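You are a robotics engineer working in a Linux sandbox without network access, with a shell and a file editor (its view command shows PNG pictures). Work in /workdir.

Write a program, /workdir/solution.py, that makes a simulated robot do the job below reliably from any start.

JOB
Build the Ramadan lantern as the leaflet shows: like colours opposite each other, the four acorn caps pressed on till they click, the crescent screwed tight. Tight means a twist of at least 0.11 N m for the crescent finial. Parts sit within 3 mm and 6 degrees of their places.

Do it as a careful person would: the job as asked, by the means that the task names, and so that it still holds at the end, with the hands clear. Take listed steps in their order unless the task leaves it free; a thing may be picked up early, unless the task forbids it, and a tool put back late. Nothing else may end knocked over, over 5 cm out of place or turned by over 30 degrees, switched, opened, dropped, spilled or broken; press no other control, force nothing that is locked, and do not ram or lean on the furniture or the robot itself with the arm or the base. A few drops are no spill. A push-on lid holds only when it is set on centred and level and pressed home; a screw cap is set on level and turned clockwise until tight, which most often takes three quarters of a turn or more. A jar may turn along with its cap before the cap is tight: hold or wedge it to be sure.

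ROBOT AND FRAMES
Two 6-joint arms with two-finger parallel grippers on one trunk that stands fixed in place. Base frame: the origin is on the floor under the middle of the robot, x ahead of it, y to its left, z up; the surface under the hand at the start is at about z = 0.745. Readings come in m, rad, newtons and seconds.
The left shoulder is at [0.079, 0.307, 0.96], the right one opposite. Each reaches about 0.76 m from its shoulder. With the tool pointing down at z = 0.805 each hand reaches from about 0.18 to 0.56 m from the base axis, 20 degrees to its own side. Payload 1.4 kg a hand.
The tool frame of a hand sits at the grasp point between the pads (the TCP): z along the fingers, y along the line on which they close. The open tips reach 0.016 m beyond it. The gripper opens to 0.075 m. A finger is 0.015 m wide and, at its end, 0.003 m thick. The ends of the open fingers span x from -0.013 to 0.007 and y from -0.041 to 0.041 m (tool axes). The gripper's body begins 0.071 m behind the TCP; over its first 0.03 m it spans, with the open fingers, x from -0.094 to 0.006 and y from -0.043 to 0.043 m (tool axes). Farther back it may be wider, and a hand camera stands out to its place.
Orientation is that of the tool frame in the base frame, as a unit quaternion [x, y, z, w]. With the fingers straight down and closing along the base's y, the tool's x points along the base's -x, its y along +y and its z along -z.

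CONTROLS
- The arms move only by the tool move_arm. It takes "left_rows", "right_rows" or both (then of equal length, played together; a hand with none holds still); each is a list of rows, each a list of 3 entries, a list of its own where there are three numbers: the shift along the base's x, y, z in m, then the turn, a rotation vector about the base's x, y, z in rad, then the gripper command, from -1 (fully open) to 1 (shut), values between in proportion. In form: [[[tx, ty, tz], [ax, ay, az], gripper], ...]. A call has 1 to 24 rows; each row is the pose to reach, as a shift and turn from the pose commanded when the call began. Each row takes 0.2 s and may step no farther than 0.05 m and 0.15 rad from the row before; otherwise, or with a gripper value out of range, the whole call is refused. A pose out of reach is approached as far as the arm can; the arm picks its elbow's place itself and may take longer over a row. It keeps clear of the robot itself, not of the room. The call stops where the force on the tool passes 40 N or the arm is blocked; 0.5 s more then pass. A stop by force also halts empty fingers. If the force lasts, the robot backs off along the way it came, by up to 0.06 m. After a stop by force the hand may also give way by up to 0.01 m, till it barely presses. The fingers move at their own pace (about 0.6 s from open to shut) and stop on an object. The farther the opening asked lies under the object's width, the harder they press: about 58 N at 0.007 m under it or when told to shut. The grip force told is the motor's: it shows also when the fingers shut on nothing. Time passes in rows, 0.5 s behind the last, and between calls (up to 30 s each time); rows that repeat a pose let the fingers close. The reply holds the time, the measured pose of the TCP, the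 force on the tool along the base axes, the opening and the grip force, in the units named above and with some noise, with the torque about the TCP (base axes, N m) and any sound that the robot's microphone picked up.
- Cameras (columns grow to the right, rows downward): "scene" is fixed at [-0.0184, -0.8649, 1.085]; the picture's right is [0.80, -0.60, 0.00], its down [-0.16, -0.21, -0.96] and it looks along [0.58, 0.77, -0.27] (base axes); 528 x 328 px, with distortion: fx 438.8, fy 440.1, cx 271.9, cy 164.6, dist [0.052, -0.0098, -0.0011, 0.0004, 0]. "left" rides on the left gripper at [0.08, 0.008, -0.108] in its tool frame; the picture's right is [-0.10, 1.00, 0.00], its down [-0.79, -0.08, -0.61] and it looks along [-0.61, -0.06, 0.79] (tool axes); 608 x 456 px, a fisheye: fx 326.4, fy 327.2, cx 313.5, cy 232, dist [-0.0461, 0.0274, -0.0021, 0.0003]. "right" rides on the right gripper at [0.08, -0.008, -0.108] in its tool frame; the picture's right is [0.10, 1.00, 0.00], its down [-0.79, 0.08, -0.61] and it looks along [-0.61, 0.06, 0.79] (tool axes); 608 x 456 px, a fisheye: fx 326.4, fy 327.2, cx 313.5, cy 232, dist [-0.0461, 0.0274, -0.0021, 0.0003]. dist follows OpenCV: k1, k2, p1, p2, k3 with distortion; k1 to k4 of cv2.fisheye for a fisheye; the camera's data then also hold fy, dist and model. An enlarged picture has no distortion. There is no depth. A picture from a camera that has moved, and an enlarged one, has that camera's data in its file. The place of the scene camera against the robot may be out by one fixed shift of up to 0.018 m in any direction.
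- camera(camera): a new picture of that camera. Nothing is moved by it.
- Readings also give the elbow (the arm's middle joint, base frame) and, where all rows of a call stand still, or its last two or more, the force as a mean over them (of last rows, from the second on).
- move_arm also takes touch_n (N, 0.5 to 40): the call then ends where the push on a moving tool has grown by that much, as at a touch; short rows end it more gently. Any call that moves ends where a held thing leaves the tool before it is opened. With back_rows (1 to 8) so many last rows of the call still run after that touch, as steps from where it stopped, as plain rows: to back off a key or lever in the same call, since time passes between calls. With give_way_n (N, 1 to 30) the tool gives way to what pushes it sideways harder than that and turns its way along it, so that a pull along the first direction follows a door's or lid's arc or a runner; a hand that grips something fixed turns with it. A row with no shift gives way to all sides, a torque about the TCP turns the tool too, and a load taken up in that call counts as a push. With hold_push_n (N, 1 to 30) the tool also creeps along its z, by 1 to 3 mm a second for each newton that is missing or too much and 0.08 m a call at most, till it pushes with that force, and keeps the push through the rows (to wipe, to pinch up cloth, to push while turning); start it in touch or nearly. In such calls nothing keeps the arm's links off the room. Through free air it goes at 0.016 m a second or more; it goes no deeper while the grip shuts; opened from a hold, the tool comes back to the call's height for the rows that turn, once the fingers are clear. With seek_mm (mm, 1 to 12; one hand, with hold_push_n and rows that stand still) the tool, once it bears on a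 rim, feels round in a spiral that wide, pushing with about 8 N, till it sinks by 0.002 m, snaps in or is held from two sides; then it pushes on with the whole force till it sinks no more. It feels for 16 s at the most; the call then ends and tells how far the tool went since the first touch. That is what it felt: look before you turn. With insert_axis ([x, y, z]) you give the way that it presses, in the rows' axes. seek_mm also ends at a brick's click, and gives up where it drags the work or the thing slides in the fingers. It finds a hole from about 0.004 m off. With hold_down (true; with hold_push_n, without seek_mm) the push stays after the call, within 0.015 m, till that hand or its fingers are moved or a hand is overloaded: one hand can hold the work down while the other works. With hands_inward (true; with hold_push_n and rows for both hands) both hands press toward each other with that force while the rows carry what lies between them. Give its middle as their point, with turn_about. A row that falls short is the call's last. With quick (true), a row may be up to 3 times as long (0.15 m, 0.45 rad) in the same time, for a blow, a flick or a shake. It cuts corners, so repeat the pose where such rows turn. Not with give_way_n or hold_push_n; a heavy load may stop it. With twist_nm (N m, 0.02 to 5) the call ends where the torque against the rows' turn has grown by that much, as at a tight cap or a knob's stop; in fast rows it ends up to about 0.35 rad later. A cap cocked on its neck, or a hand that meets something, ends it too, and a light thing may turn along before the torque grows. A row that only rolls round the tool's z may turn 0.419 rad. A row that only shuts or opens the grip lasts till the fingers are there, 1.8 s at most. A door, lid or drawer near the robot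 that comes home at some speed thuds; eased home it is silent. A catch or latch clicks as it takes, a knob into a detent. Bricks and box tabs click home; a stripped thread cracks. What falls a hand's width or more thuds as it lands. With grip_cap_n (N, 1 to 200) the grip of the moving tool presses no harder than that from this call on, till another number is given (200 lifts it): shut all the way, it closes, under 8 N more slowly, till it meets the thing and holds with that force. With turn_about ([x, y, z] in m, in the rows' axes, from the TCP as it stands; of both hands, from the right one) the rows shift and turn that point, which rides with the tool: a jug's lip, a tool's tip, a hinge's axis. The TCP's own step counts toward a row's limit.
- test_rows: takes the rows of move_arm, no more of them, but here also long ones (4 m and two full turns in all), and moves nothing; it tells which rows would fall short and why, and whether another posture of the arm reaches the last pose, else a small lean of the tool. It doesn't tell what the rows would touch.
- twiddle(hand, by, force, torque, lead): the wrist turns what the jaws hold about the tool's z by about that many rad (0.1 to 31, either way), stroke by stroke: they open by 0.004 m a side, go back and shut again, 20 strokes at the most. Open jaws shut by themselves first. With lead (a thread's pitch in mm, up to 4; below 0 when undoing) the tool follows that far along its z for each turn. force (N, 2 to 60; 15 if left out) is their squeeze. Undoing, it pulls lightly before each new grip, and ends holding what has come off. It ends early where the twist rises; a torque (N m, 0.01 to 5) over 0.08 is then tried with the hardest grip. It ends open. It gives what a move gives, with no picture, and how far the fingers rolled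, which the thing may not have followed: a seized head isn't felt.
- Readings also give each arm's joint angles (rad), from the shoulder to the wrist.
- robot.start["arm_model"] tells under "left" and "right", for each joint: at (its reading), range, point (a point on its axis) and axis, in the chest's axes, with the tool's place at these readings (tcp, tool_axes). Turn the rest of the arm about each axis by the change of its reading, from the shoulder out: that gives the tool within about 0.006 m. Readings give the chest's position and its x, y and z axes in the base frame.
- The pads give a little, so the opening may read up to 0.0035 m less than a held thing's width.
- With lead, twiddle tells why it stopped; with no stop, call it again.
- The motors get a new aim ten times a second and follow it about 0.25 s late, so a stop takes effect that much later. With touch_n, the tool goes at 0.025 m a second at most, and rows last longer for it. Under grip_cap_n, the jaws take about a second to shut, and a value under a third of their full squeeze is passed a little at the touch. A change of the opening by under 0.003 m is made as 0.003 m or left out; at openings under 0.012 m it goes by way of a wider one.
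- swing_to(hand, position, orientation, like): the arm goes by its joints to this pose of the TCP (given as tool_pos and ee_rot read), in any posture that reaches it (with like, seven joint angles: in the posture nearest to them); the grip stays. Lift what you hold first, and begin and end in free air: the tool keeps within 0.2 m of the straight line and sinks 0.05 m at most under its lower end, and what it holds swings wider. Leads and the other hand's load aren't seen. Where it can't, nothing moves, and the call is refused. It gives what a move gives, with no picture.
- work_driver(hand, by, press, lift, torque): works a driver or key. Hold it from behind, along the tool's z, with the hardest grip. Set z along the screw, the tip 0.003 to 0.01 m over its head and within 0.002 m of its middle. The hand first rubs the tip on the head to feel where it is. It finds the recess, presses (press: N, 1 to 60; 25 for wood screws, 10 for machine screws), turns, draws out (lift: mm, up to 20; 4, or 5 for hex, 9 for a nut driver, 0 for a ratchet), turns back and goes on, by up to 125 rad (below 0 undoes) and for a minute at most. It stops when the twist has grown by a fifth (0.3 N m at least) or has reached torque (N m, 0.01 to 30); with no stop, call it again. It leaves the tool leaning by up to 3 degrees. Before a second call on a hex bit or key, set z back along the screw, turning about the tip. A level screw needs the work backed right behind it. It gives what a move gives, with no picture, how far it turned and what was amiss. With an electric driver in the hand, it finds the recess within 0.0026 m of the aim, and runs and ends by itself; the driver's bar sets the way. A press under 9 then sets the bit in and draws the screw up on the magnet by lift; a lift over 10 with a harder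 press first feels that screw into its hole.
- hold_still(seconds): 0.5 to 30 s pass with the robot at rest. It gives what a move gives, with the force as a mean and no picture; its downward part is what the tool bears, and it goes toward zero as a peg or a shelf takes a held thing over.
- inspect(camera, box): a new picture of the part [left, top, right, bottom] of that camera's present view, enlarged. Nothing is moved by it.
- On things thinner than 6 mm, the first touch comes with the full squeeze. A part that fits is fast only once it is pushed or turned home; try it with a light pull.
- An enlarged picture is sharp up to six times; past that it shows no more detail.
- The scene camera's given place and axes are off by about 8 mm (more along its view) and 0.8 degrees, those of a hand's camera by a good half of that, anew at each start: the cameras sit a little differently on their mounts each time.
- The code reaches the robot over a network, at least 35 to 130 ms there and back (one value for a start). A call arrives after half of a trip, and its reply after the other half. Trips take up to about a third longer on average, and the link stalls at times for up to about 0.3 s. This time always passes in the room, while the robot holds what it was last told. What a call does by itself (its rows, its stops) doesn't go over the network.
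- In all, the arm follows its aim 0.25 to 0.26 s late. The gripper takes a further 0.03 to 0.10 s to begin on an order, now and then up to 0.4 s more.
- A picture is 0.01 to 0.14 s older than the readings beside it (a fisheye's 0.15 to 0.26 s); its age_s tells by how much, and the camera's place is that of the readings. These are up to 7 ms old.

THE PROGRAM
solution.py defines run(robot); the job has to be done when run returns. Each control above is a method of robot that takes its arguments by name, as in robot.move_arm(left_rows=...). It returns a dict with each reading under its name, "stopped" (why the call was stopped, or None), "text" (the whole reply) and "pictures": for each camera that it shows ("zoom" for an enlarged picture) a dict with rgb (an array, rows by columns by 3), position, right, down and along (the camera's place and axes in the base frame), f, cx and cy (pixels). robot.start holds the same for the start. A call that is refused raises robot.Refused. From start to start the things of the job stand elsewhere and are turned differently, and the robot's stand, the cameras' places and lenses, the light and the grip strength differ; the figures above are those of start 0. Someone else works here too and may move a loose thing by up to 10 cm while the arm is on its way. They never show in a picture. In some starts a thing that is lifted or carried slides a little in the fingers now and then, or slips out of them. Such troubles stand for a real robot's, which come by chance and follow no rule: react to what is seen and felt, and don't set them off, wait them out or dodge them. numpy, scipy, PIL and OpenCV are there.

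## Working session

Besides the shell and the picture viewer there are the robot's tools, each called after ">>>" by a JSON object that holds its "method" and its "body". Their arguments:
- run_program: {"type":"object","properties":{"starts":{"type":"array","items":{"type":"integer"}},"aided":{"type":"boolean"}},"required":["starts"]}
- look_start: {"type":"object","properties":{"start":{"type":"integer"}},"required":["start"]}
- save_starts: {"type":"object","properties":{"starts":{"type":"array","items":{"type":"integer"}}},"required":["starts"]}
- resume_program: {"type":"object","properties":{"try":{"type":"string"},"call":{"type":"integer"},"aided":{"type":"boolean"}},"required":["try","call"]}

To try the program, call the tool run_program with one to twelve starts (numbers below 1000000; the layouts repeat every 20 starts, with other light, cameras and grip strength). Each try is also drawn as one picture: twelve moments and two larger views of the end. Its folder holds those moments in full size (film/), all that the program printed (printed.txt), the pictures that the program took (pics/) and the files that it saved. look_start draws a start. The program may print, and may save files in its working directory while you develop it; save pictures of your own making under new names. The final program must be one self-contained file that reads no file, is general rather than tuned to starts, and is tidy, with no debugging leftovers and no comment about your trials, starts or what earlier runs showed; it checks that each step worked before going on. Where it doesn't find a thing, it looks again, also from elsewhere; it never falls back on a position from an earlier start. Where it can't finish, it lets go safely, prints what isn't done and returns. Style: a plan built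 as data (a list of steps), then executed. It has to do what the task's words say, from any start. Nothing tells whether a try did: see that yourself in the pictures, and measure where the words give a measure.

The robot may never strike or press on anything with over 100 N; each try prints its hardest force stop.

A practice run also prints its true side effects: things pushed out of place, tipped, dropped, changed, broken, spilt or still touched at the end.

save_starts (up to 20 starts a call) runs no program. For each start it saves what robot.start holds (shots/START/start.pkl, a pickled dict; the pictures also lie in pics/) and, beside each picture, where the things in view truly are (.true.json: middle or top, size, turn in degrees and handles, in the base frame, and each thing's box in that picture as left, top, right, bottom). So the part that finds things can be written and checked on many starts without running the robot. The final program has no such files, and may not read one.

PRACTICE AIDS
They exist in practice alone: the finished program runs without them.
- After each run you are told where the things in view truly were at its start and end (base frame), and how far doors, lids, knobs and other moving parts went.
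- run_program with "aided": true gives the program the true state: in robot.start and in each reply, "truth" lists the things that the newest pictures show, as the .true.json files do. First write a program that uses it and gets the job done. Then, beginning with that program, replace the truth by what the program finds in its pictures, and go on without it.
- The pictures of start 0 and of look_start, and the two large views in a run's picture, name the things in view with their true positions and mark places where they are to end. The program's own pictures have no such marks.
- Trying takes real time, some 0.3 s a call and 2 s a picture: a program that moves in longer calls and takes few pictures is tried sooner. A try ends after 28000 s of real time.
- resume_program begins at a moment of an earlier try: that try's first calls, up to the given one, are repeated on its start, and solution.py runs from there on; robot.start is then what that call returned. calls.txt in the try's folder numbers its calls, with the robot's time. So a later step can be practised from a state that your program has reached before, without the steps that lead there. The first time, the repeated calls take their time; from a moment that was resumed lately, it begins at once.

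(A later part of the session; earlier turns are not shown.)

>>> {"method": "run_program", "body": {"starts": [25,31,34,36,37,38,39,40,23,30,33,35]}}

```text
start 25: the program ran to its end; ended at 2715 s after 1187 calls; force stops 0; side effects: none; picture: runs/031_start25/film.png
truly, at the start (base frame, m): brass lantern base middle [0.454, -0.094, 0.805], turned -100.0 degrees; grooved pillar middle [0.357, 0.119, 0.797], turned -91.0 degrees; grooved pillar middle [0.421, 0.118, 0.797], turned -91.0 degrees; grooved pillar middle [0.485, 0.117, 0.797], turned -91.0 degrees; grooved pillar middle [0.549, 0.116, 0.797], turned -91.0 degrees; red glass pane middle [0.397, 0.318, 0.794], turned -91.0 degrees; green glass pane middle [0.395, 0.213, 0.794], turned -91.0 degrees; green glass pane middle [0.517, 0.316, 0.794], turned -91.0 degrees; red glass pane middle [0.515, 0.211, 0.794], turned -91.0 degrees; candle holder middle [0.351, -0.267, 0.759], turned -86.0 degrees; battery candle middle [0.382, -0.351, 0.781], turned -41.0 degrees; lantern top plate middle [0.487, -0.287, 0.758], turned -86.0 degrees; lantern dome middle [0.516, -0.4, 0.786], turned -86.0 degrees; acorn cap middle [0.437, -0.368, 0.757], turned 127.0 degrees; acorn cap middle [0.385, -0.414, 0.757], turned -155.0 degrees; acorn cap middle [0.331, -0.472, 0.757], turned 11.0 degrees
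truly, at the end (base frame, m): brass lantern base middle [0.364, -0.023, 0.805], turned -65.0 degrees; grooved pillar middle [0.383, 0.031, 0.804], turned -155.0 degrees; grooved pillar middle [0.417, -0.042, 0.804], turned -157.0 degrees; grooved pillar middle [0.311, -0.003, 0.805], turned -155.0 degrees; grooved pillar middle [0.345, -0.076, 0.804], turned -155.0 degrees; red glass pane middle [0.401, -0.005, 0.806], turned 115.0 degrees; green glass pane middle [0.382, -0.059, 0.806], turned 25.0 degrees; green glass pane middle [0.347, 0.014, 0.806], turned -155.0 degrees; red glass pane middle [0.328, -0.039, 0.806], turned -65.0 degrees; lantern top plate middle [0.364, -0.023, 0.86], turned 114.0 degrees; lantern dome middle [0.364, -0.023, 0.897], turned -67.0 degrees; acorn cap middle [0.383, 0.031, 0.865], turned 60.0 degrees; acorn cap middle [0.417, -0.042, 0.865], turned -157.0 degrees; acorn cap middle [0.311, -0.003, 0.865], turned -36.0 degrees; acorn cap middle [0.345, -0.076, 0.865], turned -129.0 degrees; crescent finial middle [0.364, -0.022, 0.948], turned -157.0 degrees
While trying to press acorn cap 1 onto its rod: the acorn cap is not where it was
While trying to press acorn cap 1 onto its rod: the acorn cap has moved
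done

start 31: the program ran to its end; ended at 3058 s after 1368 calls; force stops 0; side effects: none; picture: runs/031_start31/film.png
truly, at the start (base frame, m): brass lantern base middle [0.503, 0.124, 0.805], turned -68.0 degrees; grooved pillar middle [0.4, 0.305, 0.797], turned -88.0 degrees; grooved pillar middle [0.464, 0.307, 0.797], turned -88.0 degrees; grooved pillar middle [0.528, 0.309, 0.797], turned -88.0 degrees; grooved pillar middle [0.592, 0.31, 0.797], turned -88.0 degrees; red glass pane middle [0.43, 0.506, 0.794], turned -88.0 degrees; green glass pane middle [0.433, 0.401, 0.794], turned -88.0 degrees; green glass pane middle [0.55, 0.509, 0.794], turned -88.0 degrees; red glass pane middle [0.553, 0.404, 0.794], turned -88.0 degrees; candle holder middle [0.397, -0.045, 0.759], turned 26.0 degrees; battery candle middle [0.46, -0.1, 0.781], turned 15.0 degrees; lantern top plate middle [0.559, -0.075, 0.758], turned -4.0 degrees; lantern dome middle [0.603, -0.251, 0.786], turned 30.0 degrees; acorn cap middle [0.445, -0.303, 0.757], turned 20.0 degrees; acorn cap middle [0.489, -0.24, 0.757], turned 117.0 degrees; acorn cap middle [0.398, -0.18, 0.757], turned -11.0 degrees
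truly, at the end (base frame, m): brass lantern base middle [0.375, 0.078, 0.805], turned -43.0 degrees; grooved pillar middle [0.432, 0.081, 0.804], turned -133.0 degrees; grooved pillar middle [0.377, 0.022, 0.804], turned -133.0 degrees; grooved pillar middle [0.373, 0.135, 0.804], turned 47.0 degrees; grooved pillar middle [0.318, 0.077, 0.804], turned -133.0 degrees; red glass pane middle [0.404, 0.051, 0.806], turned -133.0 degrees; green glass pane middle [0.348, 0.05, 0.806], turned 137.0 degrees; green glass pane middle [0.402, 0.108, 0.806], turned 137.0 degrees; red glass pane middle [0.346, 0.106, 0.806], turned -133.0 degrees; lantern top plate middle [0.375, 0.078, 0.86], turned 46.0 degrees; lantern dome middle [0.375, 0.078, 0.896], turned 45.0 degrees; acorn cap middle [0.373, 0.135, 0.865], turned 150.0 degrees; acorn cap middle [0.377, 0.022, 0.865], turned -152.0 degrees; acorn cap middle [0.318, 0.076, 0.865], turned 103.0 degrees; acorn cap middle [0.431, 0.081, 0.865], turned -7.0 degrees; crescent finial middle [0.375, 0.078, 0.948], turned 135.0 degrees
While trying to press acorn cap 1 onto its rod: the acorn cap does not stay on its pin
While trying to press acorn cap 1 onto its rod: the acorn cap is not where it was
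While trying to press acorn cap 4 onto its rod: the acorn cap cannot be got at
While trying to press acorn cap 4 onto its rod: the fingers missed the acorn cap
While trying to screw the crescent onto the dome: the lantern is not where it was
While trying to screw the crescent onto the dome: the lantern is not where it was
While trying to screw the crescent onto the dome: the lantern is not where it was
done

start 34: the program ran to its end; ended at 2408 s after 1026 calls; force stops 0; side effects: none; picture: runs/031_start34/film.png
truly, at the start (base frame, m): brass lantern base middle [0.424, 0.096, 0.805], turned -91.0 degrees; grooved pillar middle [0.299, 0.257, 0.797], turned -90.0 degrees; grooved pillar middle [0.363, 0.257, 0.797], turned -90.0 degrees; grooved pillar middle [0.427, 0.257, 0.797], turned -90.0 degrees; grooved pillar middle [0.491, 0.257, 0.797], turned -90.0 degrees; red glass pane middle [0.335, 0.457, 0.794], turned -90.0 degrees; green glass pane middle [0.335, 0.352, 0.794], turned -90.0 degrees; green glass pane middle [0.455, 0.457, 0.794], turned -90.0 degrees; red glass pane middle [0.455, 0.352, 0.794], turned -90.0 degrees; candle holder middle [0.342, -0.119, 0.759], turned 35.0 degrees; battery candle middle [0.337, -0.184, 0.781], turned -53.0 degrees; lantern top plate middle [0.45, -0.114, 0.758], turned 178.0 degrees; lantern dome middle [0.46, -0.248, 0.786], turned -88.0 degrees; acorn cap middle [0.399, -0.234, 0.757], turned 44.0 degrees; acorn cap middle [0.414, -0.309, 0.757], turned -107.0 degrees; acorn cap middle [0.561, -0.329, 0.752], turned 1.0 degrees
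truly, at the end (base frame, m): brass lantern base middle [0.367, 0.042, 0.805], turned -89.0 degrees; grooved pillar middle [0.326, 0.081, 0.804], turned 1.0 degrees; grooved pillar middle [0.407, 0.083, 0.804], turned -89.0 degrees; grooved pillar middle [0.408, 0.003, 0.804], turned -90.0 degrees; grooved pillar middle [0.328, 0.001, 0.804], turned -179.0 degrees; red glass pane middle [0.407, 0.043, 0.806], turned 91.0 degrees; green glass pane middle [0.368, 0.002, 0.806], turned -179.0 degrees; green glass pane middle [0.367, 0.082, 0.806], turned -179.0 degrees; red glass pane middle [0.327, 0.041, 0.806], turned 91.0 degrees; battery candle middle [0.367, 0.041, 0.791], turned 21.0 degrees; lantern top plate middle [0.367, 0.042, 0.86], turned -90.0 degrees; lantern dome middle [0.367, 0.042, 0.896], turned -2.0 degrees; acorn cap middle [0.407, 0.083, 0.865], turned -72.0 degrees; acorn cap middle [0.408, 0.003, 0.865], turned -123.0 degrees; acorn cap middle [0.328, 0.001, 0.865], turned -126.0 degrees; acorn cap middle [0.327, 0.081, 0.865], turned 171.0 degrees
While trying to lay the top plate over the rods: the top plate does not go in
done

start 36: the program ran to its end; ended at 2496 s after 1060 calls; force stops 0; side effects: none; picture: runs/031_start36/film.png
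truly, at the start (base frame, m): brass lantern base middle [0.437, 0.086, 0.805], turned -92.0 degrees; grooved pillar middle [0.299, 0.257, 0.797], turned -90.0 degrees; grooved pillar middle [0.363, 0.257, 0.797], turned -90.0 degrees; grooved pillar middle [0.427, 0.257, 0.797], turned -90.0 degrees; grooved pillar middle [0.491, 0.257, 0.797], turned -90.0 degrees; red glass pane middle [0.335, 0.457, 0.794], turned -90.0 degrees; green glass pane middle [0.335, 0.352, 0.794], turned -90.0 degrees; green glass pane middle [0.455, 0.457, 0.794], turned -90.0 degrees; red glass pane middle [0.455, 0.352, 0.794], turned -90.0 degrees; candle holder middle [0.288, -0.132, 0.759], turned -83.0 degrees; battery candle middle [0.379, -0.262, 0.781], turned -94.0 degrees; lantern top plate middle [0.417, -0.139, 0.758], turned 93.0 degrees; lantern dome middle [0.384, -0.323, 0.786], turned -84.0 degrees; acorn cap middle [0.483, -0.303, 0.757], turned -138.0 degrees; acorn cap middle [0.469, -0.251, 0.757], turned 18.0 degrees; acorn cap middle [0.523, -0.285, 0.757], turned -38.0 degrees
truly, at the end (base frame, m): brass lantern base middle [0.376, 0.038, 0.805], turned -108.0 degrees; grooved pillar middle [0.35, 0.089, 0.804], turned -108.0 degrees; grooved pillar middle [0.426, 0.064, 0.805], turned -108.0 degrees; grooved pillar middle [0.402, -0.012, 0.804], turned -108.0 degrees; grooved pillar middle [0.325, 0.012, 0.804], turned -108.0 degrees; red glass pane middle [0.414, 0.026, 0.806], turned 73.0 degrees; green glass pane middle [0.365, 0.0, 0.806], turned 162.0 degrees; green glass pane middle [0.388, 0.077, 0.806], turned 162.0 degrees; red glass pane middle [0.337, 0.05, 0.806], turned 72.0 degrees; lantern top plate middle [0.376, 0.038, 0.86], turned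 -109.0 degrees; lantern dome middle [0.376, 0.038, 0.897], turned 160.0 degrees; acorn cap middle [0.426, 0.064, 0.865], turned -81.0 degrees; acorn cap middle [0.402, -0.012, 0.865], turned -124.0 degrees; acorn cap middle [0.35, 0.088, 0.865], turned -168.0 degrees; acorn cap middle [0.326, 0.012, 0.865], turned 162.0 degrees; crescent finial middle [0.376, 0.038, 0.948], turned 161.0 degrees
While trying to set the candle holder into the base: the candle holder has moved
done

start 37: the program ran to its end; ended at 2952 s after 1306 calls; force stops 0; side effects: none; picture: runs/031_start37/film.png
truly, at the start (base frame, m): brass lantern base middle [0.473, 0.092, 0.805], turned -73.0 degrees; grooved pillar middle [0.349, 0.257, 0.797], turned -90.0 degrees; grooved pillar middle [0.413, 0.257, 0.797], turned -90.0 degrees; grooved pillar middle [0.477, 0.257, 0.797], turned -90.0 degrees; grooved pillar middle [0.541, 0.257, 0.797], turned -90.0 degrees; red glass pane middle [0.385, 0.457, 0.794], turned -90.0 degrees; green glass pane middle [0.385, 0.352, 0.794], turned -90.0 degrees; green glass pane middle [0.505, 0.457, 0.794], turned -90.0 degrees; red glass pane middle [0.505, 0.352, 0.794], turned -90.0 degrees; candle holder middle [0.33, -0.256, 0.759], turned 99.0 degrees; battery candle middle [0.611, -0.272, 0.776], turned 72.0 degrees; lantern top plate middle [0.475, -0.154, 0.758], turned -92.0 degrees; lantern dome middle [0.484, -0.256, 0.786], turned -5.0 degrees; acorn cap middle [0.599, -0.318, 0.752], turned 13.0 degrees; acorn cap middle [0.416, -0.335, 0.757], turned -59.0 degrees; acorn cap middle [0.391, -0.234, 0.757], turned -172.0 degrees
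truly, at the end (base frame, m): brass lantern base middle [0.354, 0.028, 0.805], turned -33.0 degrees; grooved pillar middle [0.366, -0.028, 0.804], turned -125.0 degrees; grooved pillar middle [0.409, 0.04, 0.804], turned -123.0 degrees; grooved pillar middle [0.342, 0.084, 0.804], turned 57.0 degrees; grooved pillar middle [0.298, 0.017, 0.804], turned -123.0 degrees; red glass pane middle [0.387, 0.007, 0.806], turned 57.0 degrees; green glass pane middle [0.332, -0.006, 0.806], turned 147.0 degrees; green glass pane middle [0.375, 0.062, 0.806], turned 147.0 degrees; red glass pane middle [0.32, 0.05, 0.806], turned 57.0 degrees; lantern top plate middle [0.354, 0.028, 0.86], turned -34.0 degrees; lantern dome middle [0.354, 0.028, 0.896], turned 54.0 degrees; acorn cap middle [0.298, 0.016, 0.865], turned 36.0 degrees; acorn cap middle [0.342, 0.083, 0.865], turned -84.0 degrees; acorn cap middle [0.365, -0.027, 0.865], turned -45.0 degrees; acorn cap middle [0.409, 0.04, 0.865], turned 41.0 degrees; crescent finial middle [0.354, 0.028, 0.948], turned 143.0 degrees
While trying to set the candle holder into the base: the candle holder has moved
While trying to press acorn cap 4 onto its rod: the acorn cap cannot be got at
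While trying to press acorn cap 4 onto its rod: the acorn cap cannot be got at
While trying to press acorn cap 4 onto its rod: the acorn cap cannot be got at
While trying to press acorn cap 4 onto its rod: the acorn cap cannot be got at
While trying to press acorn cap 4 onto its rod: the acorn cap cannot be got at
While trying to press acorn cap 4 onto its rod: something is in the fingers' way
While trying to press acorn cap 4 onto its rod: the fingers missed the acorn cap
While trying to screw the crescent onto the dome: the lantern is not where it was
done

start 38: the program ran to its end; ended at 2578 s after 1113 calls; force stops 0; side effects: none; picture: runs/031_start38/film.png
truly, at the start (base frame, m): brass lantern base middle [0.489, -0.096, 0.805], turned -66.0 degrees; grooved pillar middle [0.349, 0.117, 0.797], turned -91.0 degrees; grooved pillar middle [0.413, 0.116, 0.797], turned -91.0 degrees; grooved pillar middle [0.477, 0.114, 0.797], turned -91.0 degrees; grooved pillar middle [0.54, 0.113, 0.797], turned -91.0 degrees; red glass pane middle [0.389, 0.316, 0.794], turned -91.0 degrees; green glass pane middle [0.387, 0.211, 0.794], turned -91.0 degrees; green glass pane middle [0.509, 0.314, 0.794], turned -91.0 degrees; red glass pane middle [0.507, 0.209, 0.794], turned -91.0 degrees; candle holder middle [0.356, -0.293, 0.759], turned 27.0 degrees; battery candle middle [0.355, -0.348, 0.781], turned -88.0 degrees; lantern top plate middle [0.488, -0.298, 0.758], turned -88.0 degrees; lantern dome middle [0.513, -0.412, 0.786], turned -88.0 degrees; acorn cap middle [0.344, -0.386, 0.757], turned 48.0 degrees; acorn cap middle [0.383, -0.439, 0.757], turned -163.0 degrees; acorn cap middle [0.452, -0.491, 0.757], turned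 -10.0 degrees
truly, at the end (base frame, m): brass lantern base middle [0.371, -0.014, 0.805], turned -55.0 degrees; grooved pillar middle [0.381, 0.042, 0.804], turned -145.0 degrees; grooved pillar middle [0.427, -0.025, 0.804], turned -146.0 degrees; grooved pillar middle [0.315, -0.004, 0.804], turned -145.0 degrees; grooved pillar middle [0.361, -0.07, 0.805], turned -145.0 degrees; green glass pane middle [0.348, 0.02, 0.806], turned 35.0 degrees; green glass pane middle [0.394, -0.047, 0.806], turned 35.0 degrees; red glass pane middle [0.338, -0.036, 0.806], turned -55.0 degrees; lantern top plate middle [0.371, -0.014, 0.86], turned 124.0 degrees; lantern dome middle [0.371, -0.014, 0.897], turned -57.0 degrees; acorn cap middle [0.381, 0.041, 0.865], turned 75.0 degrees; acorn cap middle [0.427, -0.024, 0.865], turned -55.0 degrees; acorn cap middle [0.315, -0.004, 0.865], turned -110.0 degrees; acorn cap middle [0.361, -0.07, 0.865], turned -99.0 degrees; crescent finial middle [0.371, -0.014, 0.948], turned -147.0 degrees; fittings tray middle [0.441, -0.37, 0.751], turned -88.0 degrees
While trying to set the dome into the collar: the dome has moved
done

start 39: the program ran to its end; ended at 2890 s after 1243 calls; force stops 0; side effects: none; picture: runs/031_start39/film.png
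truly, at the start (base frame, m): brass lantern base middle [0.444, 0.152, 0.805], turned -83.0 degrees; grooved pillar middle [0.351, 0.317, 0.797], turned -90.0 degrees; grooved pillar middle [0.415, 0.318, 0.797], turned -90.0 degrees; grooved pillar middle [0.479, 0.318, 0.797], turned -90.0 degrees; grooved pillar middle [0.543, 0.318, 0.797], turned -90.0 degrees; red glass pane middle [0.386, 0.518, 0.794], turned -90.0 degrees; green glass pane middle [0.387, 0.413, 0.794], turned -90.0 degrees; green glass pane middle [0.506, 0.518, 0.794], turned -90.0 degrees; red glass pane middle [0.507, 0.413, 0.794], turned -90.0 degrees; candle holder middle [0.381, -0.112, 0.759], turned -173.0 degrees; battery candle middle [0.364, -0.194, 0.781], turned 87.0 degrees; lantern top plate middle [0.489, -0.112, 0.758], turned -87.0 degrees; lantern dome middle [0.515, -0.226, 0.786], turned -87.0 degrees; acorn cap middle [0.443, -0.26, 0.757], turned -170.0 degrees; acorn cap middle [0.332, -0.27, 0.757], turned 142.0 degrees; acorn cap middle [0.45, -0.296, 0.757], turned -72.0 degrees
truly, at the end (base frame, m): brass lantern base middle [0.36, 0.047, 0.805], turned -97.0 degrees; grooved pillar middle [0.405, 0.082, 0.804], turned -97.0 degrees; grooved pillar middle [0.395, 0.002, 0.804], turned -97.0 degrees; grooved pillar middle [0.325, 0.092, 0.804], turned 173.0 degrees; grooved pillar middle [0.315, 0.012, 0.804], turned -97.0 degrees; green glass pane middle [0.355, 0.008, 0.806], turned 173.0 degrees; green glass pane middle [0.365, 0.087, 0.806], turned 173.0 degrees; red glass pane middle [0.32, 0.052, 0.806], turned 83.0 degrees; lantern top plate middle [0.36, 0.047, 0.86], turned -8.0 degrees; lantern dome middle [0.36, 0.046, 0.896], turned -10.0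 degrees; acorn cap middle [0.405, 0.081, 0.865], turned 113.0 degrees; acorn cap middle [0.325, 0.091, 0.865], turned -26.0 degrees; acorn cap middle [0.395, 0.002, 0.865], turned -93.0 degrees; acorn cap middle [0.315, 0.012, 0.865], turned -94.0 degrees; crescent finial middle [0.36, 0.046, 0.948], turned 170.0 degrees; pane tray middle [0.447, 0.428, 0.758], turned -90.0 degrees
While trying to draw the base within reach: the left arm was stopped: stopped in row 19 (left hand): the held thing left the tool; the commanded pose is now the measured one
While trying to draw the base within reach: the lantern is not where it was
While trying to press acorn cap 1 onto its rod: the acorn cap does not stay on its pin
While trying to press acorn cap 1 onto its rod: the acorn cap is not where it was
done

start 40: the program ran to its end; ended at 2477 s after 1041 calls; force stops 0; side effects: none; picture: runs/031_start40/film.png
truly, at the start (base frame, m): brass lantern base middle [0.446, -0.078, 0.805], turned -113.0 degrees; grooved pillar middle [0.349, 0.107, 0.797], turned -90.0 degrees; grooved pillar middle [0.413, 0.107, 0.797], turned -90.0 degrees; grooved pillar middle [0.477, 0.107, 0.797], turned -90.0 degrees; grooved pillar middle [0.541, 0.107, 0.797], turned -90.0 degrees; red glass pane middle [0.385, 0.307, 0.794], turned -90.0 degrees; green glass pane middle [0.385, 0.202, 0.794], turned -90.0 degrees; green glass pane middle [0.505, 0.307, 0.794], turned -90.0 degrees; red glass pane middle [0.505, 0.202, 0.794], turned -90.0 degrees; candle holder middle [0.436, -0.394, 0.759], turned 167.0 degrees; battery candle middle [0.374, -0.35, 0.781], turned 69.0 degrees; lantern top plate middle [0.487, -0.303, 0.758], turned -90.0 degrees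; lantern dome middle [0.541, -0.486, 0.786], turned -128.0 degrees; acorn cap middle [0.313, -0.367, 0.757], turned 33.0 degrees; acorn cap middle [0.354, -0.397, 0.757], turned 136.0 degrees; acorn cap middle [0.611, -0.35, 0.752], turned 13.0 degrees
truly, at the end (base frame, m): brass lantern base middle [0.367, -0.02, 0.805], turned -180.0 degrees; grooved pillar middle [0.407, 0.02, 0.804], turned -90.0 degrees; grooved pillar middle [0.407, -0.06, 0.804], turned -180.0 degrees; grooved pillar middle [0.327, 0.02, 0.804], turned 0.0 degrees; grooved pillar middle [0.327, -0.06, 0.804], turned -180.0 degrees; red glass pane middle [0.407, -0.02, 0.806], turned 90.0 degrees; green glass pane middle [0.367, -0.06, 0.806], turned 0.0 degrees; red glass pane middle [0.327, -0.02, 0.806], turned -90.0 degrees; lantern top plate middle [0.367, -0.02, 0.86], turned -91.0 degrees; lantern dome middle [0.367, -0.02, 0.896], turned -92.0 degrees; acorn cap middle [0.327, 0.02, 0.865], turned 80.0 degrees; acorn cap middle [0.407, 0.02, 0.865], turned -84.0 degrees; acorn cap middle [0.408, -0.06, 0.865], turned -91.0 degrees; acorn cap middle [0.328, -0.06, 0.865], turned -121.0 degrees; crescent finial middle [0.367, -0.02, 0.948], turned 177.0 degrees; fittings tray middle [0.437, -0.372, 0.751], turned -90.0 degrees
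done

start 23: the program ran to its end; ended at 2429 s after 1067 calls; force stops 0; side effects: none; picture: runs/031_start23/film.png
truly, at the start (base frame, m): brass lantern base middle [0.403, -0.068, 0.805], turned -97.0 degrees; grooved pillar middle [0.297, 0.123, 0.797], turned -92.0 degrees; grooved pillar middle [0.361, 0.121, 0.797], turned -92.0 degrees; grooved pillar middle [0.425, 0.119, 0.797], turned -92.0 degrees; grooved pillar middle [0.489, 0.117, 0.797], turned -92.0 degrees; red glass pane middle [0.339, 0.322, 0.794], turned -92.0 degrees; green glass pane middle [0.336, 0.217, 0.794], turned -92.0 degrees; green glass pane middle [0.459, 0.318, 0.794], turned -92.0 degrees; red glass pane middle [0.456, 0.213, 0.794], turned -92.0 degrees; candle holder middle [0.347, -0.261, 0.759], turned 45.0 degrees; battery candle middle [0.397, -0.401, 0.781], turned -75.0 degrees; lantern top plate middle [0.445, -0.293, 0.758], turned -90.0 degrees; lantern dome middle [0.467, -0.46, 0.786], turned 28.0 degrees; acorn cap middle [0.295, -0.381, 0.757], turned 44.0 degrees; acorn cap middle [0.565, -0.405, 0.752], turned -8.0 degrees; acorn cap middle [0.308, -0.316, 0.757], turned -94.0 degrees
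truly, at the end (base frame, m): brass lantern base middle [0.332, -0.001, 0.805], turned -109.0 degrees; grooved pillar middle [0.357, -0.052, 0.804], turned -111.0 degrees; grooved pillar middle [0.308, 0.051, 0.804], turned -109.0 degrees; grooved pillar middle [0.281, -0.025, 0.804], turned 161.0 degrees; red glass pane middle [0.37, -0.014, 0.806], turned 70.0 degrees; green glass pane middle [0.32, -0.039, 0.806], turned -19.0 degrees; green glass pane middle [0.346, 0.037, 0.806], turned 160.0 degrees; red glass pane middle [0.295, 0.013, 0.806], turned -109.0 degrees; battery candle middle [0.331, -0.002, 0.791], turned 35.0 degrees; lantern top plate middle [0.332, -0.001, 0.86], turned -20.0 degrees; lantern dome middle [0.332, -0.001, 0.896], turned 68.0 degrees; acorn cap middle [0.357, -0.052, 0.865], turned -110.0 degrees; acorn cap middle [0.281, -0.025, 0.865], turned -92.0 degrees; acorn cap middle [0.383, 0.024, 0.865], turned 179.0 degrees; acorn cap middle [0.308, 0.05, 0.865], turned -28.0 degrees; crescent finial middle [0.332, -0.001, 0.948], turned 155.0 degrees
While trying to draw the base within reach: the lantern is not where it was
done

start 30: the program ran to its end; ended at 1575 s after 734 calls; force stops 0; side effects: none; picture: runs/031_start30/film.png
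truly, at the start (base frame, m): brass lantern base middle [0.526, 0.111, 0.805], turned -75.0 degrees; grooved pillar middle [0.394, 0.273, 0.797], turned -93.0 degrees; grooved pillar middle [0.458, 0.269, 0.797], turned -93.0 degrees; grooved pillar middle [0.522, 0.265, 0.797], turned -93.0 degrees; grooved pillar middle [0.585, 0.262, 0.797], turned -93.0 degrees; red glass pane middle [0.441, 0.47, 0.794], turned -93.0 degrees; green glass pane middle [0.435, 0.365, 0.794], turned -93.0 degrees; green glass pane middle [0.561, 0.464, 0.794], turned -93.0 degrees; red glass pane middle [0.555, 0.359, 0.794], turned -93.0 degrees; candle holder middle [0.383, -0.125, 0.759], turned -174.0 degrees; battery candle middle [0.378, -0.269, 0.781], turned 49.0 degrees; lantern top plate middle [0.533, -0.169, 0.758], turned -92.0 degrees; lantern dome middle [0.577, -0.285, 0.786], turned -115.0 degrees; acorn cap middle [0.433, -0.34, 0.757], turned 146.0 degrees; acorn cap middle [0.488, -0.34, 0.757], turned -95.0 degrees; acorn cap middle [0.665, -0.2, 0.752], turned 31.0 degrees
truly, at the end (base frame, m): brass lantern base middle [0.356, 0.039, 0.805], turned -120.0 degrees; grooved pillar middle [0.41, 0.054, 0.804], turned -120.0 degrees; grooved pillar middle [0.371, -0.015, 0.804], turned -120.0 degrees; grooved pillar middle [0.341, 0.094, 0.804], turned -120.0 degrees; grooved pillar middle [0.301, 0.025, 0.804], turned 150.0 degrees; red glass pane middle [0.39, 0.019, 0.806], turned 61.0 degrees; green glass pane middle [0.336, 0.005, 0.806], turned 150.0 degrees; green glass pane middle [0.376, 0.074, 0.806], turned 150.0 degrees; red glass pane middle [0.321, 0.059, 0.806], turned 60.0 degrees; lantern dome middle [0.577, -0.285, 0.786], turned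 -115.0 degrees; acorn cap middle [0.665, -0.2, 0.752], turned 31.0 degrees; crescent finial middle [0.523, -0.353, 0.772], turned -92.0 degrees; fittings tray middle [0.481, -0.237, 0.751], turned -92.0 degrees; festive lantern leaflet middle [0.788, 0.08, 0.878], turned -84.0 degrees; pane tray middle [0.496, 0.377, 0.758], turned -93.0 degrees
While trying to draw the base within reach: the lantern is not where it was
While trying to press acorn cap 3 onto its rod: a pose is out of the right arm's reach
While trying to press acorn cap 4 onto its rod: a pose is out of the right arm's reach
While trying to press acorn cap 4 onto its rod: a pose is out of the right arm's reach
While trying to press acorn cap 4 onto its rod: the acorn cap cannot be got at
While trying to press acorn cap 4 onto its rod: the acorn cap cannot be got at
While trying to press acorn cap 4 onto its rod: a pose is out of the right arm's reach
While trying to press acorn cap 4 onto its rod: a pose is out of the right arm's reach
While trying to press acorn cap 4 onto its rod: a pose is out of the right arm's reach
While trying to press acorn cap 4 onto its rod: the acorn cap cannot be got at
step 16 press acorn cap 4 onto its rod : 8 tries have failed

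start 33: the program ran to its end; ended at 2439 s after 1037 calls; force stops 0; side effects: none; picture: runs/031_start33/film.png
truly, at the start (base frame, m): brass lantern base middle [0.4, 0.106, 0.805], turned -94.0 degrees; grooved pillar middle [0.302, 0.305, 0.797], turned -89.0 degrees; grooved pillar middle [0.366, 0.307, 0.797], turned -89.0 degrees; grooved pillar middle [0.43, 0.308, 0.797], turned -89.0 degrees; grooved pillar middle [0.494, 0.309, 0.797], turned -89.0 degrees; red glass pane middle [0.333, 0.506, 0.794], turned -89.0 degrees; green glass pane middle [0.336, 0.401, 0.794], turned -89.0 degrees; green glass pane middle [0.453, 0.509, 0.794], turned -89.0 degrees; red glass pane middle [0.456, 0.404, 0.794], turned -89.0 degrees; candle holder middle [0.305, -0.056, 0.759], turned -89.0 degrees; battery candle middle [0.336, -0.158, 0.781], turned 146.0 degrees; lantern top plate middle [0.468, -0.087, 0.758], turned -179.0 degrees; lantern dome middle [0.464, -0.197, 0.786], turned -89.0 degrees; acorn cap middle [0.272, -0.266, 0.757], turned 4.0 degrees; acorn cap middle [0.403, -0.183, 0.757], turned 78.0 degrees; acorn cap middle [0.465, -0.268, 0.757], turned -48.0 degrees
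truly, at the end (base frame, m): brass lantern base middle [0.383, 0.088, 0.805], turned -89.0 degrees; grooved pillar middle [0.342, 0.127, 0.804], turned 1.0 degrees; grooved pillar middle [0.423, 0.129, 0.804], turned -90.0 degrees; grooved pillar middle [0.424, 0.048, 0.804], turned -88.0 degrees; grooved pillar middle [0.344, 0.047, 0.804], turned -89.0 degrees; red glass pane middle [0.423, 0.089, 0.806], turned 91.0 degrees; green glass pane middle [0.384, 0.048, 0.806], turned -179.0 degrees; green glass pane middle [0.383, 0.128, 0.806], turned -179.0 degrees; red glass pane middle [0.343, 0.087, 0.806], turned 91.0 degrees; candle holder middle [0.383, 0.088, 0.766], turned -76.0 degrees; battery candle middle [0.383, 0.087, 0.791], turned 119.0 degrees; lantern top plate middle [0.383, 0.088, 0.86], turned -90.0 degrees; lantern dome middle [0.384, 0.088, 0.896], turned -1.0 degrees; acorn cap middle [0.343, 0.127, 0.865], turned 90.0 degrees; acorn cap middle [0.424, 0.049, 0.865], turned -121.0 degrees; acorn cap middle [0.423, 0.129, 0.865], turned -69.0 degrees
While trying to slide a red pane into the grooves: the red pane does not sit in its place
done

start 35: the program ran to its end; ended at 2700 s after 1180 calls; force stops 0; side effects: none; picture: runs/031_start35/film.png
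truly, at the start (base frame, m): brass lantern base middle [0.428, -0.008, 0.805], turned -84.0 degrees; grooved pillar middle [0.349, 0.207, 0.797], turned -90.0 degrees; grooved pillar middle [0.413, 0.207, 0.797], turned -90.0 degrees; grooved pillar middle [0.477, 0.207, 0.797], turned -90.0 degrees; grooved pillar middle [0.541, 0.207, 0.797], turned -90.0 degrees; red glass pane middle [0.385, 0.407, 0.794], turned -90.0 degrees; green glass pane middle [0.385, 0.302, 0.794], turned -90.0 degrees; green glass pane middle [0.505, 0.407, 0.794], turned -90.0 degrees; red glass pane middle [0.505, 0.302, 0.794], turned -90.0 degrees; candle holder middle [0.391, -0.15, 0.759], turned 92.0 degrees; battery candle middle [0.37, -0.211, 0.781], turned 86.0 degrees; lantern top plate middle [0.494, -0.186, 0.758], turned -91.0 degrees; lantern dome middle [0.511, -0.301, 0.786], turned -91.0 degrees; acorn cap middle [0.454, -0.275, 0.757], turned 136.0 degrees; acorn cap middle [0.442, -0.334, 0.757], turned 25.0 degrees; acorn cap middle [0.32, -0.334, 0.757], turned -155.0 degrees
truly, at the end (base frame, m): brass lantern base middle [0.352, 0.005, 0.805], turned -79.0 degrees; grooved pillar middle [0.384, 0.052, 0.804], turned -169.0 degrees; grooved pillar middle [0.399, -0.027, 0.804], turned -169.0 degrees; grooved pillar middle [0.305, 0.037, 0.804], turned -169.0 degrees; grooved pillar middle [0.32, -0.042, 0.804], turned -169.0 degrees; green glass pane middle [0.359, -0.034, 0.806], turned -170.0 degrees; green glass pane middle [0.345, 0.044, 0.806], turned -169.0 degrees; red glass pane middle [0.312, -0.003, 0.806], turned -79.0 degrees; lantern top plate middle [0.352, 0.005, 0.86], turned -80.0 degrees; lantern dome middle [0.352, 0.005, 0.896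], turned 99.0 degrees; acorn cap middle [0.399, -0.027, 0.865], turned -106.0 degrees; acorn cap middle [0.384, 0.052, 0.865], turned -66.0 degrees; acorn cap middle [0.305, 0.036, 0.865], turned -8.0 degrees; acorn cap middle [0.32, -0.042, 0.865], turned -35.0 degrees; crescent finial middle [0.352, 0.005, 0.948], turned 9.0 degrees; pane tray middle [0.445, 0.317, 0.758], turned -90.0 degrees
While trying to press acorn cap 3 onto its rod: the acorn cap is not where it was
While trying to press acorn cap 3 onto its rod: the acorn cap is not where it was
done
```

```bash
cd /workdir
W=150 dev/said 031_start30 "out of the right" 8 60 1 "set_gap|withdraw|relax" | cut -c1-150
```

```text
1232.9 press_on n8 off [-1,1.8,1.4,0.3,-0,0.1] z 131.5 w 13.3 
1234.7 ! move_arm None {'heard': 'snap'}
1234.7 press_on n6 off [-0.4,0.9,-0.2,0.2,0.2,0] z 129.9 w 13.3 
1237.7 press_on n12 off [1.1,0.7,1,0.5,-0.1,0] z 131.0 w 13.3 
1241.8 STEP 15 press acorn cap 3 onto its rod
1250.7 fit157 examine cap q0.79 n82 s1.7 [-11.8,11.6,-2.2,0.1,0.4,151.9] 
1250.7 > grasp acorn cap right at [ 0.657 -0.213 0.75 ] tilt -30 head 134 cost 3.30
1255.2 fit158 grasp cap q0.81 n92 s3.9 [3.1,2.2,0.2,-4.2,1.3,-0.9] 0.81 0.81
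1255.2 SAID While trying to press acorn cap 3 onto its rod: a pose is out of the right arm's reach
1262.9 fit159 examine cap q0.85 n77 s2.6 [-14.6,11.7,-2.7,2.9,4.6,172.4] 
1262.9 > grasp acorn cap right at [ 0.47 -0.309 0.755] tilt 1 head -48 cost 0.81
1272.4 fit160 grasp cap q0.80 n127 s1.7 [0.7,-1.6,0,0.2,-0.3,-0] 0.80 0.81
1276.0 settle n13 off [-0.1,-0.5,0.5,-0,-0.2,-0.1] z 38.3 w 28.2 
1278.9 reach_down n12 off [-0.4,-0.4,0.9,0,-0,-0] z 22.7 w 28.2 
1282.5 fit161 check_hold cap q0.68 n97 s2.2 [-0.3,0.3,-1,-0,-0.2,0.2] 0.68 0.72 0.72 0.24 0.20
1282.5 > put_down [ 0.39 -0.31 0.757]
1288.2 > carry tilt -0 head 90 room 0.64
1291.1 settle n12 off [1.1,0.4,0.6,0.1,-0.3,0] z 51.8 w 13.3 W -0.14
1294.3 put_down n13 off [-2.8,-1.1,-3,0.2,0.6,-0.3] z 34.1 w 13.3 
1297.5 put_down n13 off [-2.3,-0.9,0,-0.1,0.4,-0.2] z 23.1 w 13.3 
1299.1 release n5 off [0.3,0.5,0.3,0.2,-0.2,-0.1] z 23.4 w 13.3 
1304.3 fit162 examine cap q0.79 n129 s1.3 [1.1,0.8,0.7,0.8,88.6,0.1] 
1304.3 > grasp acorn cap right at [ 0.389 -0.3 0.756] tilt -15 head 90 cost 1.01
1307.8 fit163 grasp cap q0.85 n131 s1.5 [-1.3,-0.7,0.2,-0.2,0.2,0] 0.85 0.86
1311.3 settle n13 off [0.6,0.4,-1,0.3,-0,-0.1] z 38.0 w 28.6 
1314.3 reach_down n12 off [0.2,0.1,0.5,-0.1,-0.1,-0.2] z 23.4 w 28.6 
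1317.8 fit164 check_hold cap q0.77 n104 s1.6 [-0.7,0.2,-0.5,-0,-0.1,-0] 0.77 0.77 0.77 0.77 0.53
1323.6 > carry tilt 75 head 59 room 0.26
1323.6 fit165 check_hold cap q0.71 n104 s1.0 [0.3,-0.1,-0.5,-0,0.1,0] 0.71 0.72 0.72 0.22 0.00
1323.6 fit166 sight_lantern lantern q0.66 n758 s3.3 [1.4,3.3,2.3,-0,0,-0.3] FAR 0.48 0.66
1328.8 settle n12 off [-0.8,-1.1,-3,-0.5,0.5,-0.1] z 134.2 w 13.3 W 0.62
1328.8 fit167 check_hold cap q0.76 n104 s0.3 [-0,0,-0,0,-0.1,-0] 0.76 0.76 0.76 0.45 0.40
1328.8 fit168 sight_lantern lantern q0.63 n629 s5.4 [0.6,-0.5,2.1,-0.1,0.1,-0] 0.63 0.64
1333.8 settle n10 off [0.3,0.1,1.2,0.3,-0.1,0] z 138.3 w 13.3 W 0.13
1336.4 feel_down n10 off [-0.6,-0.8,-2.3,-0.5,0.3,-0.1] z 127.3 w 13.3 
1338.0 release n5 off [0.4,0,-0.4,-0.2,-0,-0.2] z 126.8 w 13.3 
1347.2 fit169 <genexpr> cap q0.82 n79 s1.9 [-1.4,-3,-1.9,-0.3,-0.4,0] 0.82 0.82
1347.2 fit170 examine cap q0.82 n79 s0.9 [-1.4,-3,-1.8,-0.5,-1,0.1] 
1347.2 fit171 sight_lantern lantern q0.64 n1089 s3.7 [-0.9,-3.9,0.6,-0.1,0,0] 0.64 0.65
1352.6 fit172 <genexpr> cap q0.82 n80 s0.9 [1.4,0.9,0.2,-0.1,-0.2,0] 0.82 0.83
1352.6 fit173 examine cap q0.83 n79 s0.4 [1.5,0.9,0.2,-0.3,-0.2,0] 
1352.6 > grasp acorn cap left at [0.296 0.018 0.868] tilt -0 head 30 cost 0.68
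1356.2 fit174 grasp cap q0.71 n62 s1.3 [-0.5,-0.7,-0.6,1.2,1.6,-0.3] 0.71 0.74
1359.7 settle n13 off [-0.2,0.9,-0.5,0,0.3,0.1] z 149.5 w 27.5 
1362.7 reach_down n12 off [0.7,1,0.1,0,0.2,0.3] z 134.1 w 27.5 
1366.2 fit175 check_hold cap q0.54 n55 s1.2 [-0.1,-0.3,-0.3,0.3,0.2,-0] 0.54 0.65 0.66 0.39 0.27
1369.0 > carry tilt 0 head 59 room 0.44
1369.0 fit176 check_hold cap q0.55 n55 s0.2 [0,-0,0,0.1,0.1,0] 0.55 0.61 0.69 0.34 0.32
1369.0 fit177 sight_lantern lantern q0.62 n795 s1.3 [0.5,0.9,-0.2,-0.1,-0.1,0.2] 0.62 0.62
1374.0 settle n12 off [-0.2,-0.7,-0.6,-0.1,0.1,-0.3] z 142.9 w 13.9 W -0.09
1374.0 fit178 check_hold cap q0.54 n55 s0.3 [-0.1,0,0.1,0,0,-0] 0.54 0.60 0.61 0.39 0.26
1374.0 fit179 sight_lantern lantern q0.59 n775 s1.4 [0.1,0.1,0.3,-0.2,-0.1,0.1] 0.59 0.60
1378.6 settle n10 off [0.1,-0.5,-0.3,-0,0,0] z 143.7 w 13.9 W -0.07
1381.2 feel_down n10 off [-0,-1.3,-1.9,0.1,-0.1,-0.2] z 134.6 w 13.9 
1383.0 release n5 off [-0.4,-0.2,-0.5,-0.1,0.2,-0.1] z 134.0 w 13.9 
1390.0 fit180 <genexpr> cap q0.69 n77 s1.4 [0.1,1.2,-1.3,0.4,2.1,0] 0.69 0.71
1390.0 fit181 examine cap q0.71 n79 s0.6 [0.2,1,-1.7,1.9,2.8,0.4] 
1390.0 fit182 sight_lantern lantern q0.59 n1309 s1.3 [-0,-0.5,0.3,-0,-0.1,-0.2] 0.59 0.59
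1390.0 > on pin [-0.3,0.5,2.6,1,2.1,90]
1390.0 > clasp acorn cap left tilt 0 head -76 cost 0.71 yaw -45 z 111.5
1394.8 fit183 sight_lantern lantern q0.64 n1202 s1.1 [-0.7,-0.1,0.1,-0.1,-0.1,0.2] 0.64 0.64
1399.3 settle n12 off [-0.3,-0.5,-0,0,0,0.2] z 158.5 w 27.9 
1402.9 reach_down n15 off [-0.1,0.7,-1.6,-0.1,0.4,0.3] z 130.9 w 27.9 
1406.3 press_on n8 off [1.2,0.3,1.3,0,-0.3,0.2] z 131.8 w 13.9 
1408.0 press_on n6 off [0.8,-0.6,1.6,-0.1,-0.3,-0.2] z 132.1 w 13.9 
1409.8 ! move_arm None {'heard': 'snap'}
1409.8 press_on n6 off [3.1,-1.4,2.2,-0.5,-0.4,-0.1] z 132.6 w 13.9 
1413.6 press_on n16 off [1.6,1.1,-0.8,0,-0.3,0.1] z 129.7 w 13.9 
1417.7 STEP 16 press acorn cap 4 onto its rod
```

```bash
cd /workdir && W=150 dev/said 031_start37 "cannot be got" 6 75 1 "set_gap|withdraw|relax|settle" | cut -c1-190 | head -70
```

```text
1346.8 press_on n8 off [1.4,0.5,2.6,-0.1,-0.2,0.3] z 133.2 w 13.7 
1348.6 ! move_arm None {'heard': 'snap'}
1348.6 press_on n6 off [0.6,-0.7,2.2,-0,-0.4,-0.1] z 132.7 w 13.7 
1351.6 press_on n12 off [0.2,-1,1.7,-0.1,-0.2,0.4] z 132.2 w 13.7 
1355.8 STEP 16 press acorn cap 4 onto its rod
1362.8 fit172 examine cap q0.72 n127 s2.9 [1.2,-0.6,-3.4,1,-4.2,-9.1] 
1362.8 SAID While trying to press acorn cap 4 onto its rod: the acorn cap cannot be got at
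1367.6 fit173 examine cap q0.70 n133 s2.2 [-1.2,0.1,0.1,-0.7,4.3,-0.1] 
1367.6 SAID While trying to press acorn cap 4 onto its rod: the acorn cap cannot be got at
1371.9 fit174 examine cap q0.61 n131 s2.2 [1.1,0.1,0.1,-0.4,-0.1,0.3] 
1371.9 SAID While trying to press acorn cap 4 onto its rod: the acorn cap cannot be got at
1377.7 fit175 examine cap q0.76 n131 s2.1 [-0.2,0.3,0,0.4,0.2,-0.3] 
1377.7 SAID While trying to press acorn cap 4 onto its rod: the acorn cap cannot be got at
1382.4 fit176 examine cap q0.82 n131 s2.2 [-0.8,-0.2,-0.1,0.1,-0.1,-0] 
1382.4 SAID While trying to press acorn cap 4 onto its rod: the acorn cap cannot be got at
1386.7 fit177 examine cap q0.72 n131 s1.1 [0.8,0.1,1.5,-0.1,-0,-0.1] 
1386.7 > grasp acorn cap right at [ 0.609 -0.301 0.756] tilt -0 head 96 cost 2.43
1391.2 fit178 grasp cap q0.88 n127 s1.5 [-0.4,1.1,-0.6,0.2,-0,0.4] 0.88 0.87
1403.0 reach_down n12 off [4,2.7,9.4,-0.1,-1.2,0.3] z 33.5 w 28.1 
1405.4 reach_down n9 off [4.2,2.1,9.4,-0.1,-1.3,0.1] z 33.5 w 28.1 
1407.8 reach_down n9 off [4.4,0.5,9.6,-0.1,-1.2,0.1] z 33.6 w 28.1 
1407.8 SAID While trying to press acorn cap 4 onto its rod: something is in the fingers' way
1484.7 fit179 examine lantern q0.69 n1265 s0.7 [0,-0.7,0.4,-0.2,-0,-0.2] 
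1484.7 stock [0.352 0.037] [('dome',493,-243),('crescent',561,-228),('cap',609,-303)]
1499.7 fit180 examine cap q0.79 n133 s1.6 [-9.6,-9.2,-2.4,-0,-0.2,-89.3] 
1499.7 > grasp acorn cap right at [ 0.608 -0.302 0.755] tilt -0 head 96 cost 4.06
1504.0 fit181 grasp cap q0.90 n129 s0.9 [0.5,-0.1,-0.8,0.2,-0,0.1] 0.90 0.90
1515.7 reach_down n12 off [-1,-1.2,3.1,-0,-0,-0.3] z 26.3 w 28.1 
1518.1 reach_down n9 off [-0.7,-1.4,3,-0.3,-0,-0.2] z 26.2 w 28.1 
1520.5 reach_down n9 off [-0.8,1.1,3,-0.3,-0,-0.1] z 26.1 w 28.1 
1522.8 grasp n9 off [-0.5,-3.1,2.9,-0.3,0.1,-0.4] z 26.1 w 28.1 
1524.6 SAID While trying to press acorn cap 4 onto its rod: the fingers missed the acorn cap
1605.6 fit182 examine lantern q0.67 n1358 s1.3 [1.2,1,0.3,-0.4,-0.2,0.1] 
1605.6 stock [0.353 0.038] [('dome',507,-249),('crescent',573,-230),('cap',659,-307)]
1619.1 fit183 examine cap q0.86 n131 s1.8 [3.6,-3.1,2,1.9,-0.4,12] 
1619.1 > grasp acorn cap right at [ 0.662 -0.308 0.755] tilt 36 head 25 cost 3.39
1625.0 fit184 grasp cap q0.76 n113 s3.6 [-2.8,1.1,-1.1,-0.3,-0,-0] 0.76 0.76
1631.5 reach_down n12 off [1.5,-1.5,0.7,-0.1,-0.5,-0] z 18.8 w 28.1 
1633.9 reach_down n9 off [2.1,-0.5,0.9,-0.1,-0.5,0.1] z 19.0 w 28.1 
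1636.3 reach_down n9 off [1.5,-1,2.8,-0,-0.5,-0.1] z 20.9 w 28.1 
1638.7 grasp n9 off [2.2,1.9,2.1,-0,-0.3,0.2] z 20.2 w 28.1 
1642.2 fit185 check_hold cap q0.77 n85 s0.8 [-2.1,0.2,-0.6,0.2,0.1,0.3] FAR 0.29 0.77 0.31 0.16 0.00
1642.2 > put_down [ 0.365 -0.182 0.757]
1647.2 > carry tilt 35 head -60 room 0.50
1656.0 put_down n13 off [-3.2,0.3,-1.9,0,0.7,-0] z 32.7 w 13.3 
1659.1 put_down n13 off [-0.3,1,2,0.2,0.1,-0.1] z 22.6 w 13.3 
1660.7 release n5 off [-1,-0.4,-0.2,-0,0.1,-0.1] z 22.4 w 13.3 
1666.4 fit186 examine cap q0.87 n129 s0.7 [-2.4,-2.4,-0.7,44.3,-78.5,0.6] 
1666.4 > grasp acorn cap right at [ 0.367 -0.191 0.757] tilt -14 head -60 cost 0.83
1670.0 fit187 grasp cap q0.79 n133 s0.8 [0.7,-0.2,-0.2,0.1,-0,-0.2] 0.79 0.79
1676.5 reach_down n12 off [-0.5,1.7,-0.9,-0.2,0.1,0.2] z 22.3 w 28.1 
1678.9 reach_down n9 off [-1,0.6,-1.2,-0.2,0.2,0.1] z 22.0 w 28.1 
1682.4 fit188 check_hold cap q0.80 n101 s1.7 [0.6,0.3,-0.5,-0,0.1,0.1] 0.80 0.79 0.80 0.80 0.53
1688.8 > carry tilt 75 head 59 room 0.29
1688.8 fit189 check_hold cap q0.75 n102 s1.1 [0.3,-0.1,-0.6,-0,-0,0] 0.75 0.75 0.75 0.24 0.00
1688.8 fit190 sight_lantern lantern q0.67 n635 s2.5 [-0.5,2.3,-0.6,-0,-0,-0.1] 0.67 0.67
1694.1 fit191 check_hold cap q0.78 n102 s0.3 [-0,0,0,-0,-0.1,0] 0.78 0.78 0.26 0.46 0.40
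1694.1 fit192 sight_lantern lantern q0.66 n600 s1.9 [0.1,0.6,-0.7,0.1,-0,-0.2] 0.66 0.66
1706.8 feel_down n10 off [-1.2,-0.2,-2.4,-0.5,0.4,-0] z 124.2 w 13.3 
1708.3 release n5 off [-0.5,0.2,0.1,0,-0.1,-0.1] z 124.2 w 13.3 
1718.6 fit193 <genexpr> cap q0.81 n75 s1.8 [0.9,-3.5,-0.4,-0.5,-0,0] 0.81 0.84
1718.6 fit194 examine cap q0.84 n75 s1.1 [1,-4,-1,0.7,0.5,-0] 
1718.6 fit195 sight_lantern lantern q0.67 n948 s4.3 [0.6,-3.7,0.8,-0.3,-0.1,0.5] 0.67 0.68
1718.6 > on pin [-0.7,-0.8,1.5,-0.6,0.6,89.5]
1718.6 > clasp acorn cap right tilt 0 head 14 cost 0.99 yaw 45 z 111.5
1727.0 fit196 sight_lantern lantern q0.72 n1132 s2.7 [-0.5,3.1,-0,0.1,-0,-0.4] 0.72 0.72
1735.0 reach_down n15 off [2.4,-0.7,0.1,-0,-0.2,-0.2] z 132.5 w 28.1 
1737.4 reach_down n9 off [0,0.6,0.1,-0.1,-0.1,-0] z 132.5 w 28.1 
1740.8 press_on n8 off [-0.5,0.6,1.4,0.1,-0.3,0.6] z 131.8 w 13.3 
1742.5 press_on n6 off [1.3,-0.3,1.4,-0,-0.2,0.1] z 131.8 w 13.3 
```

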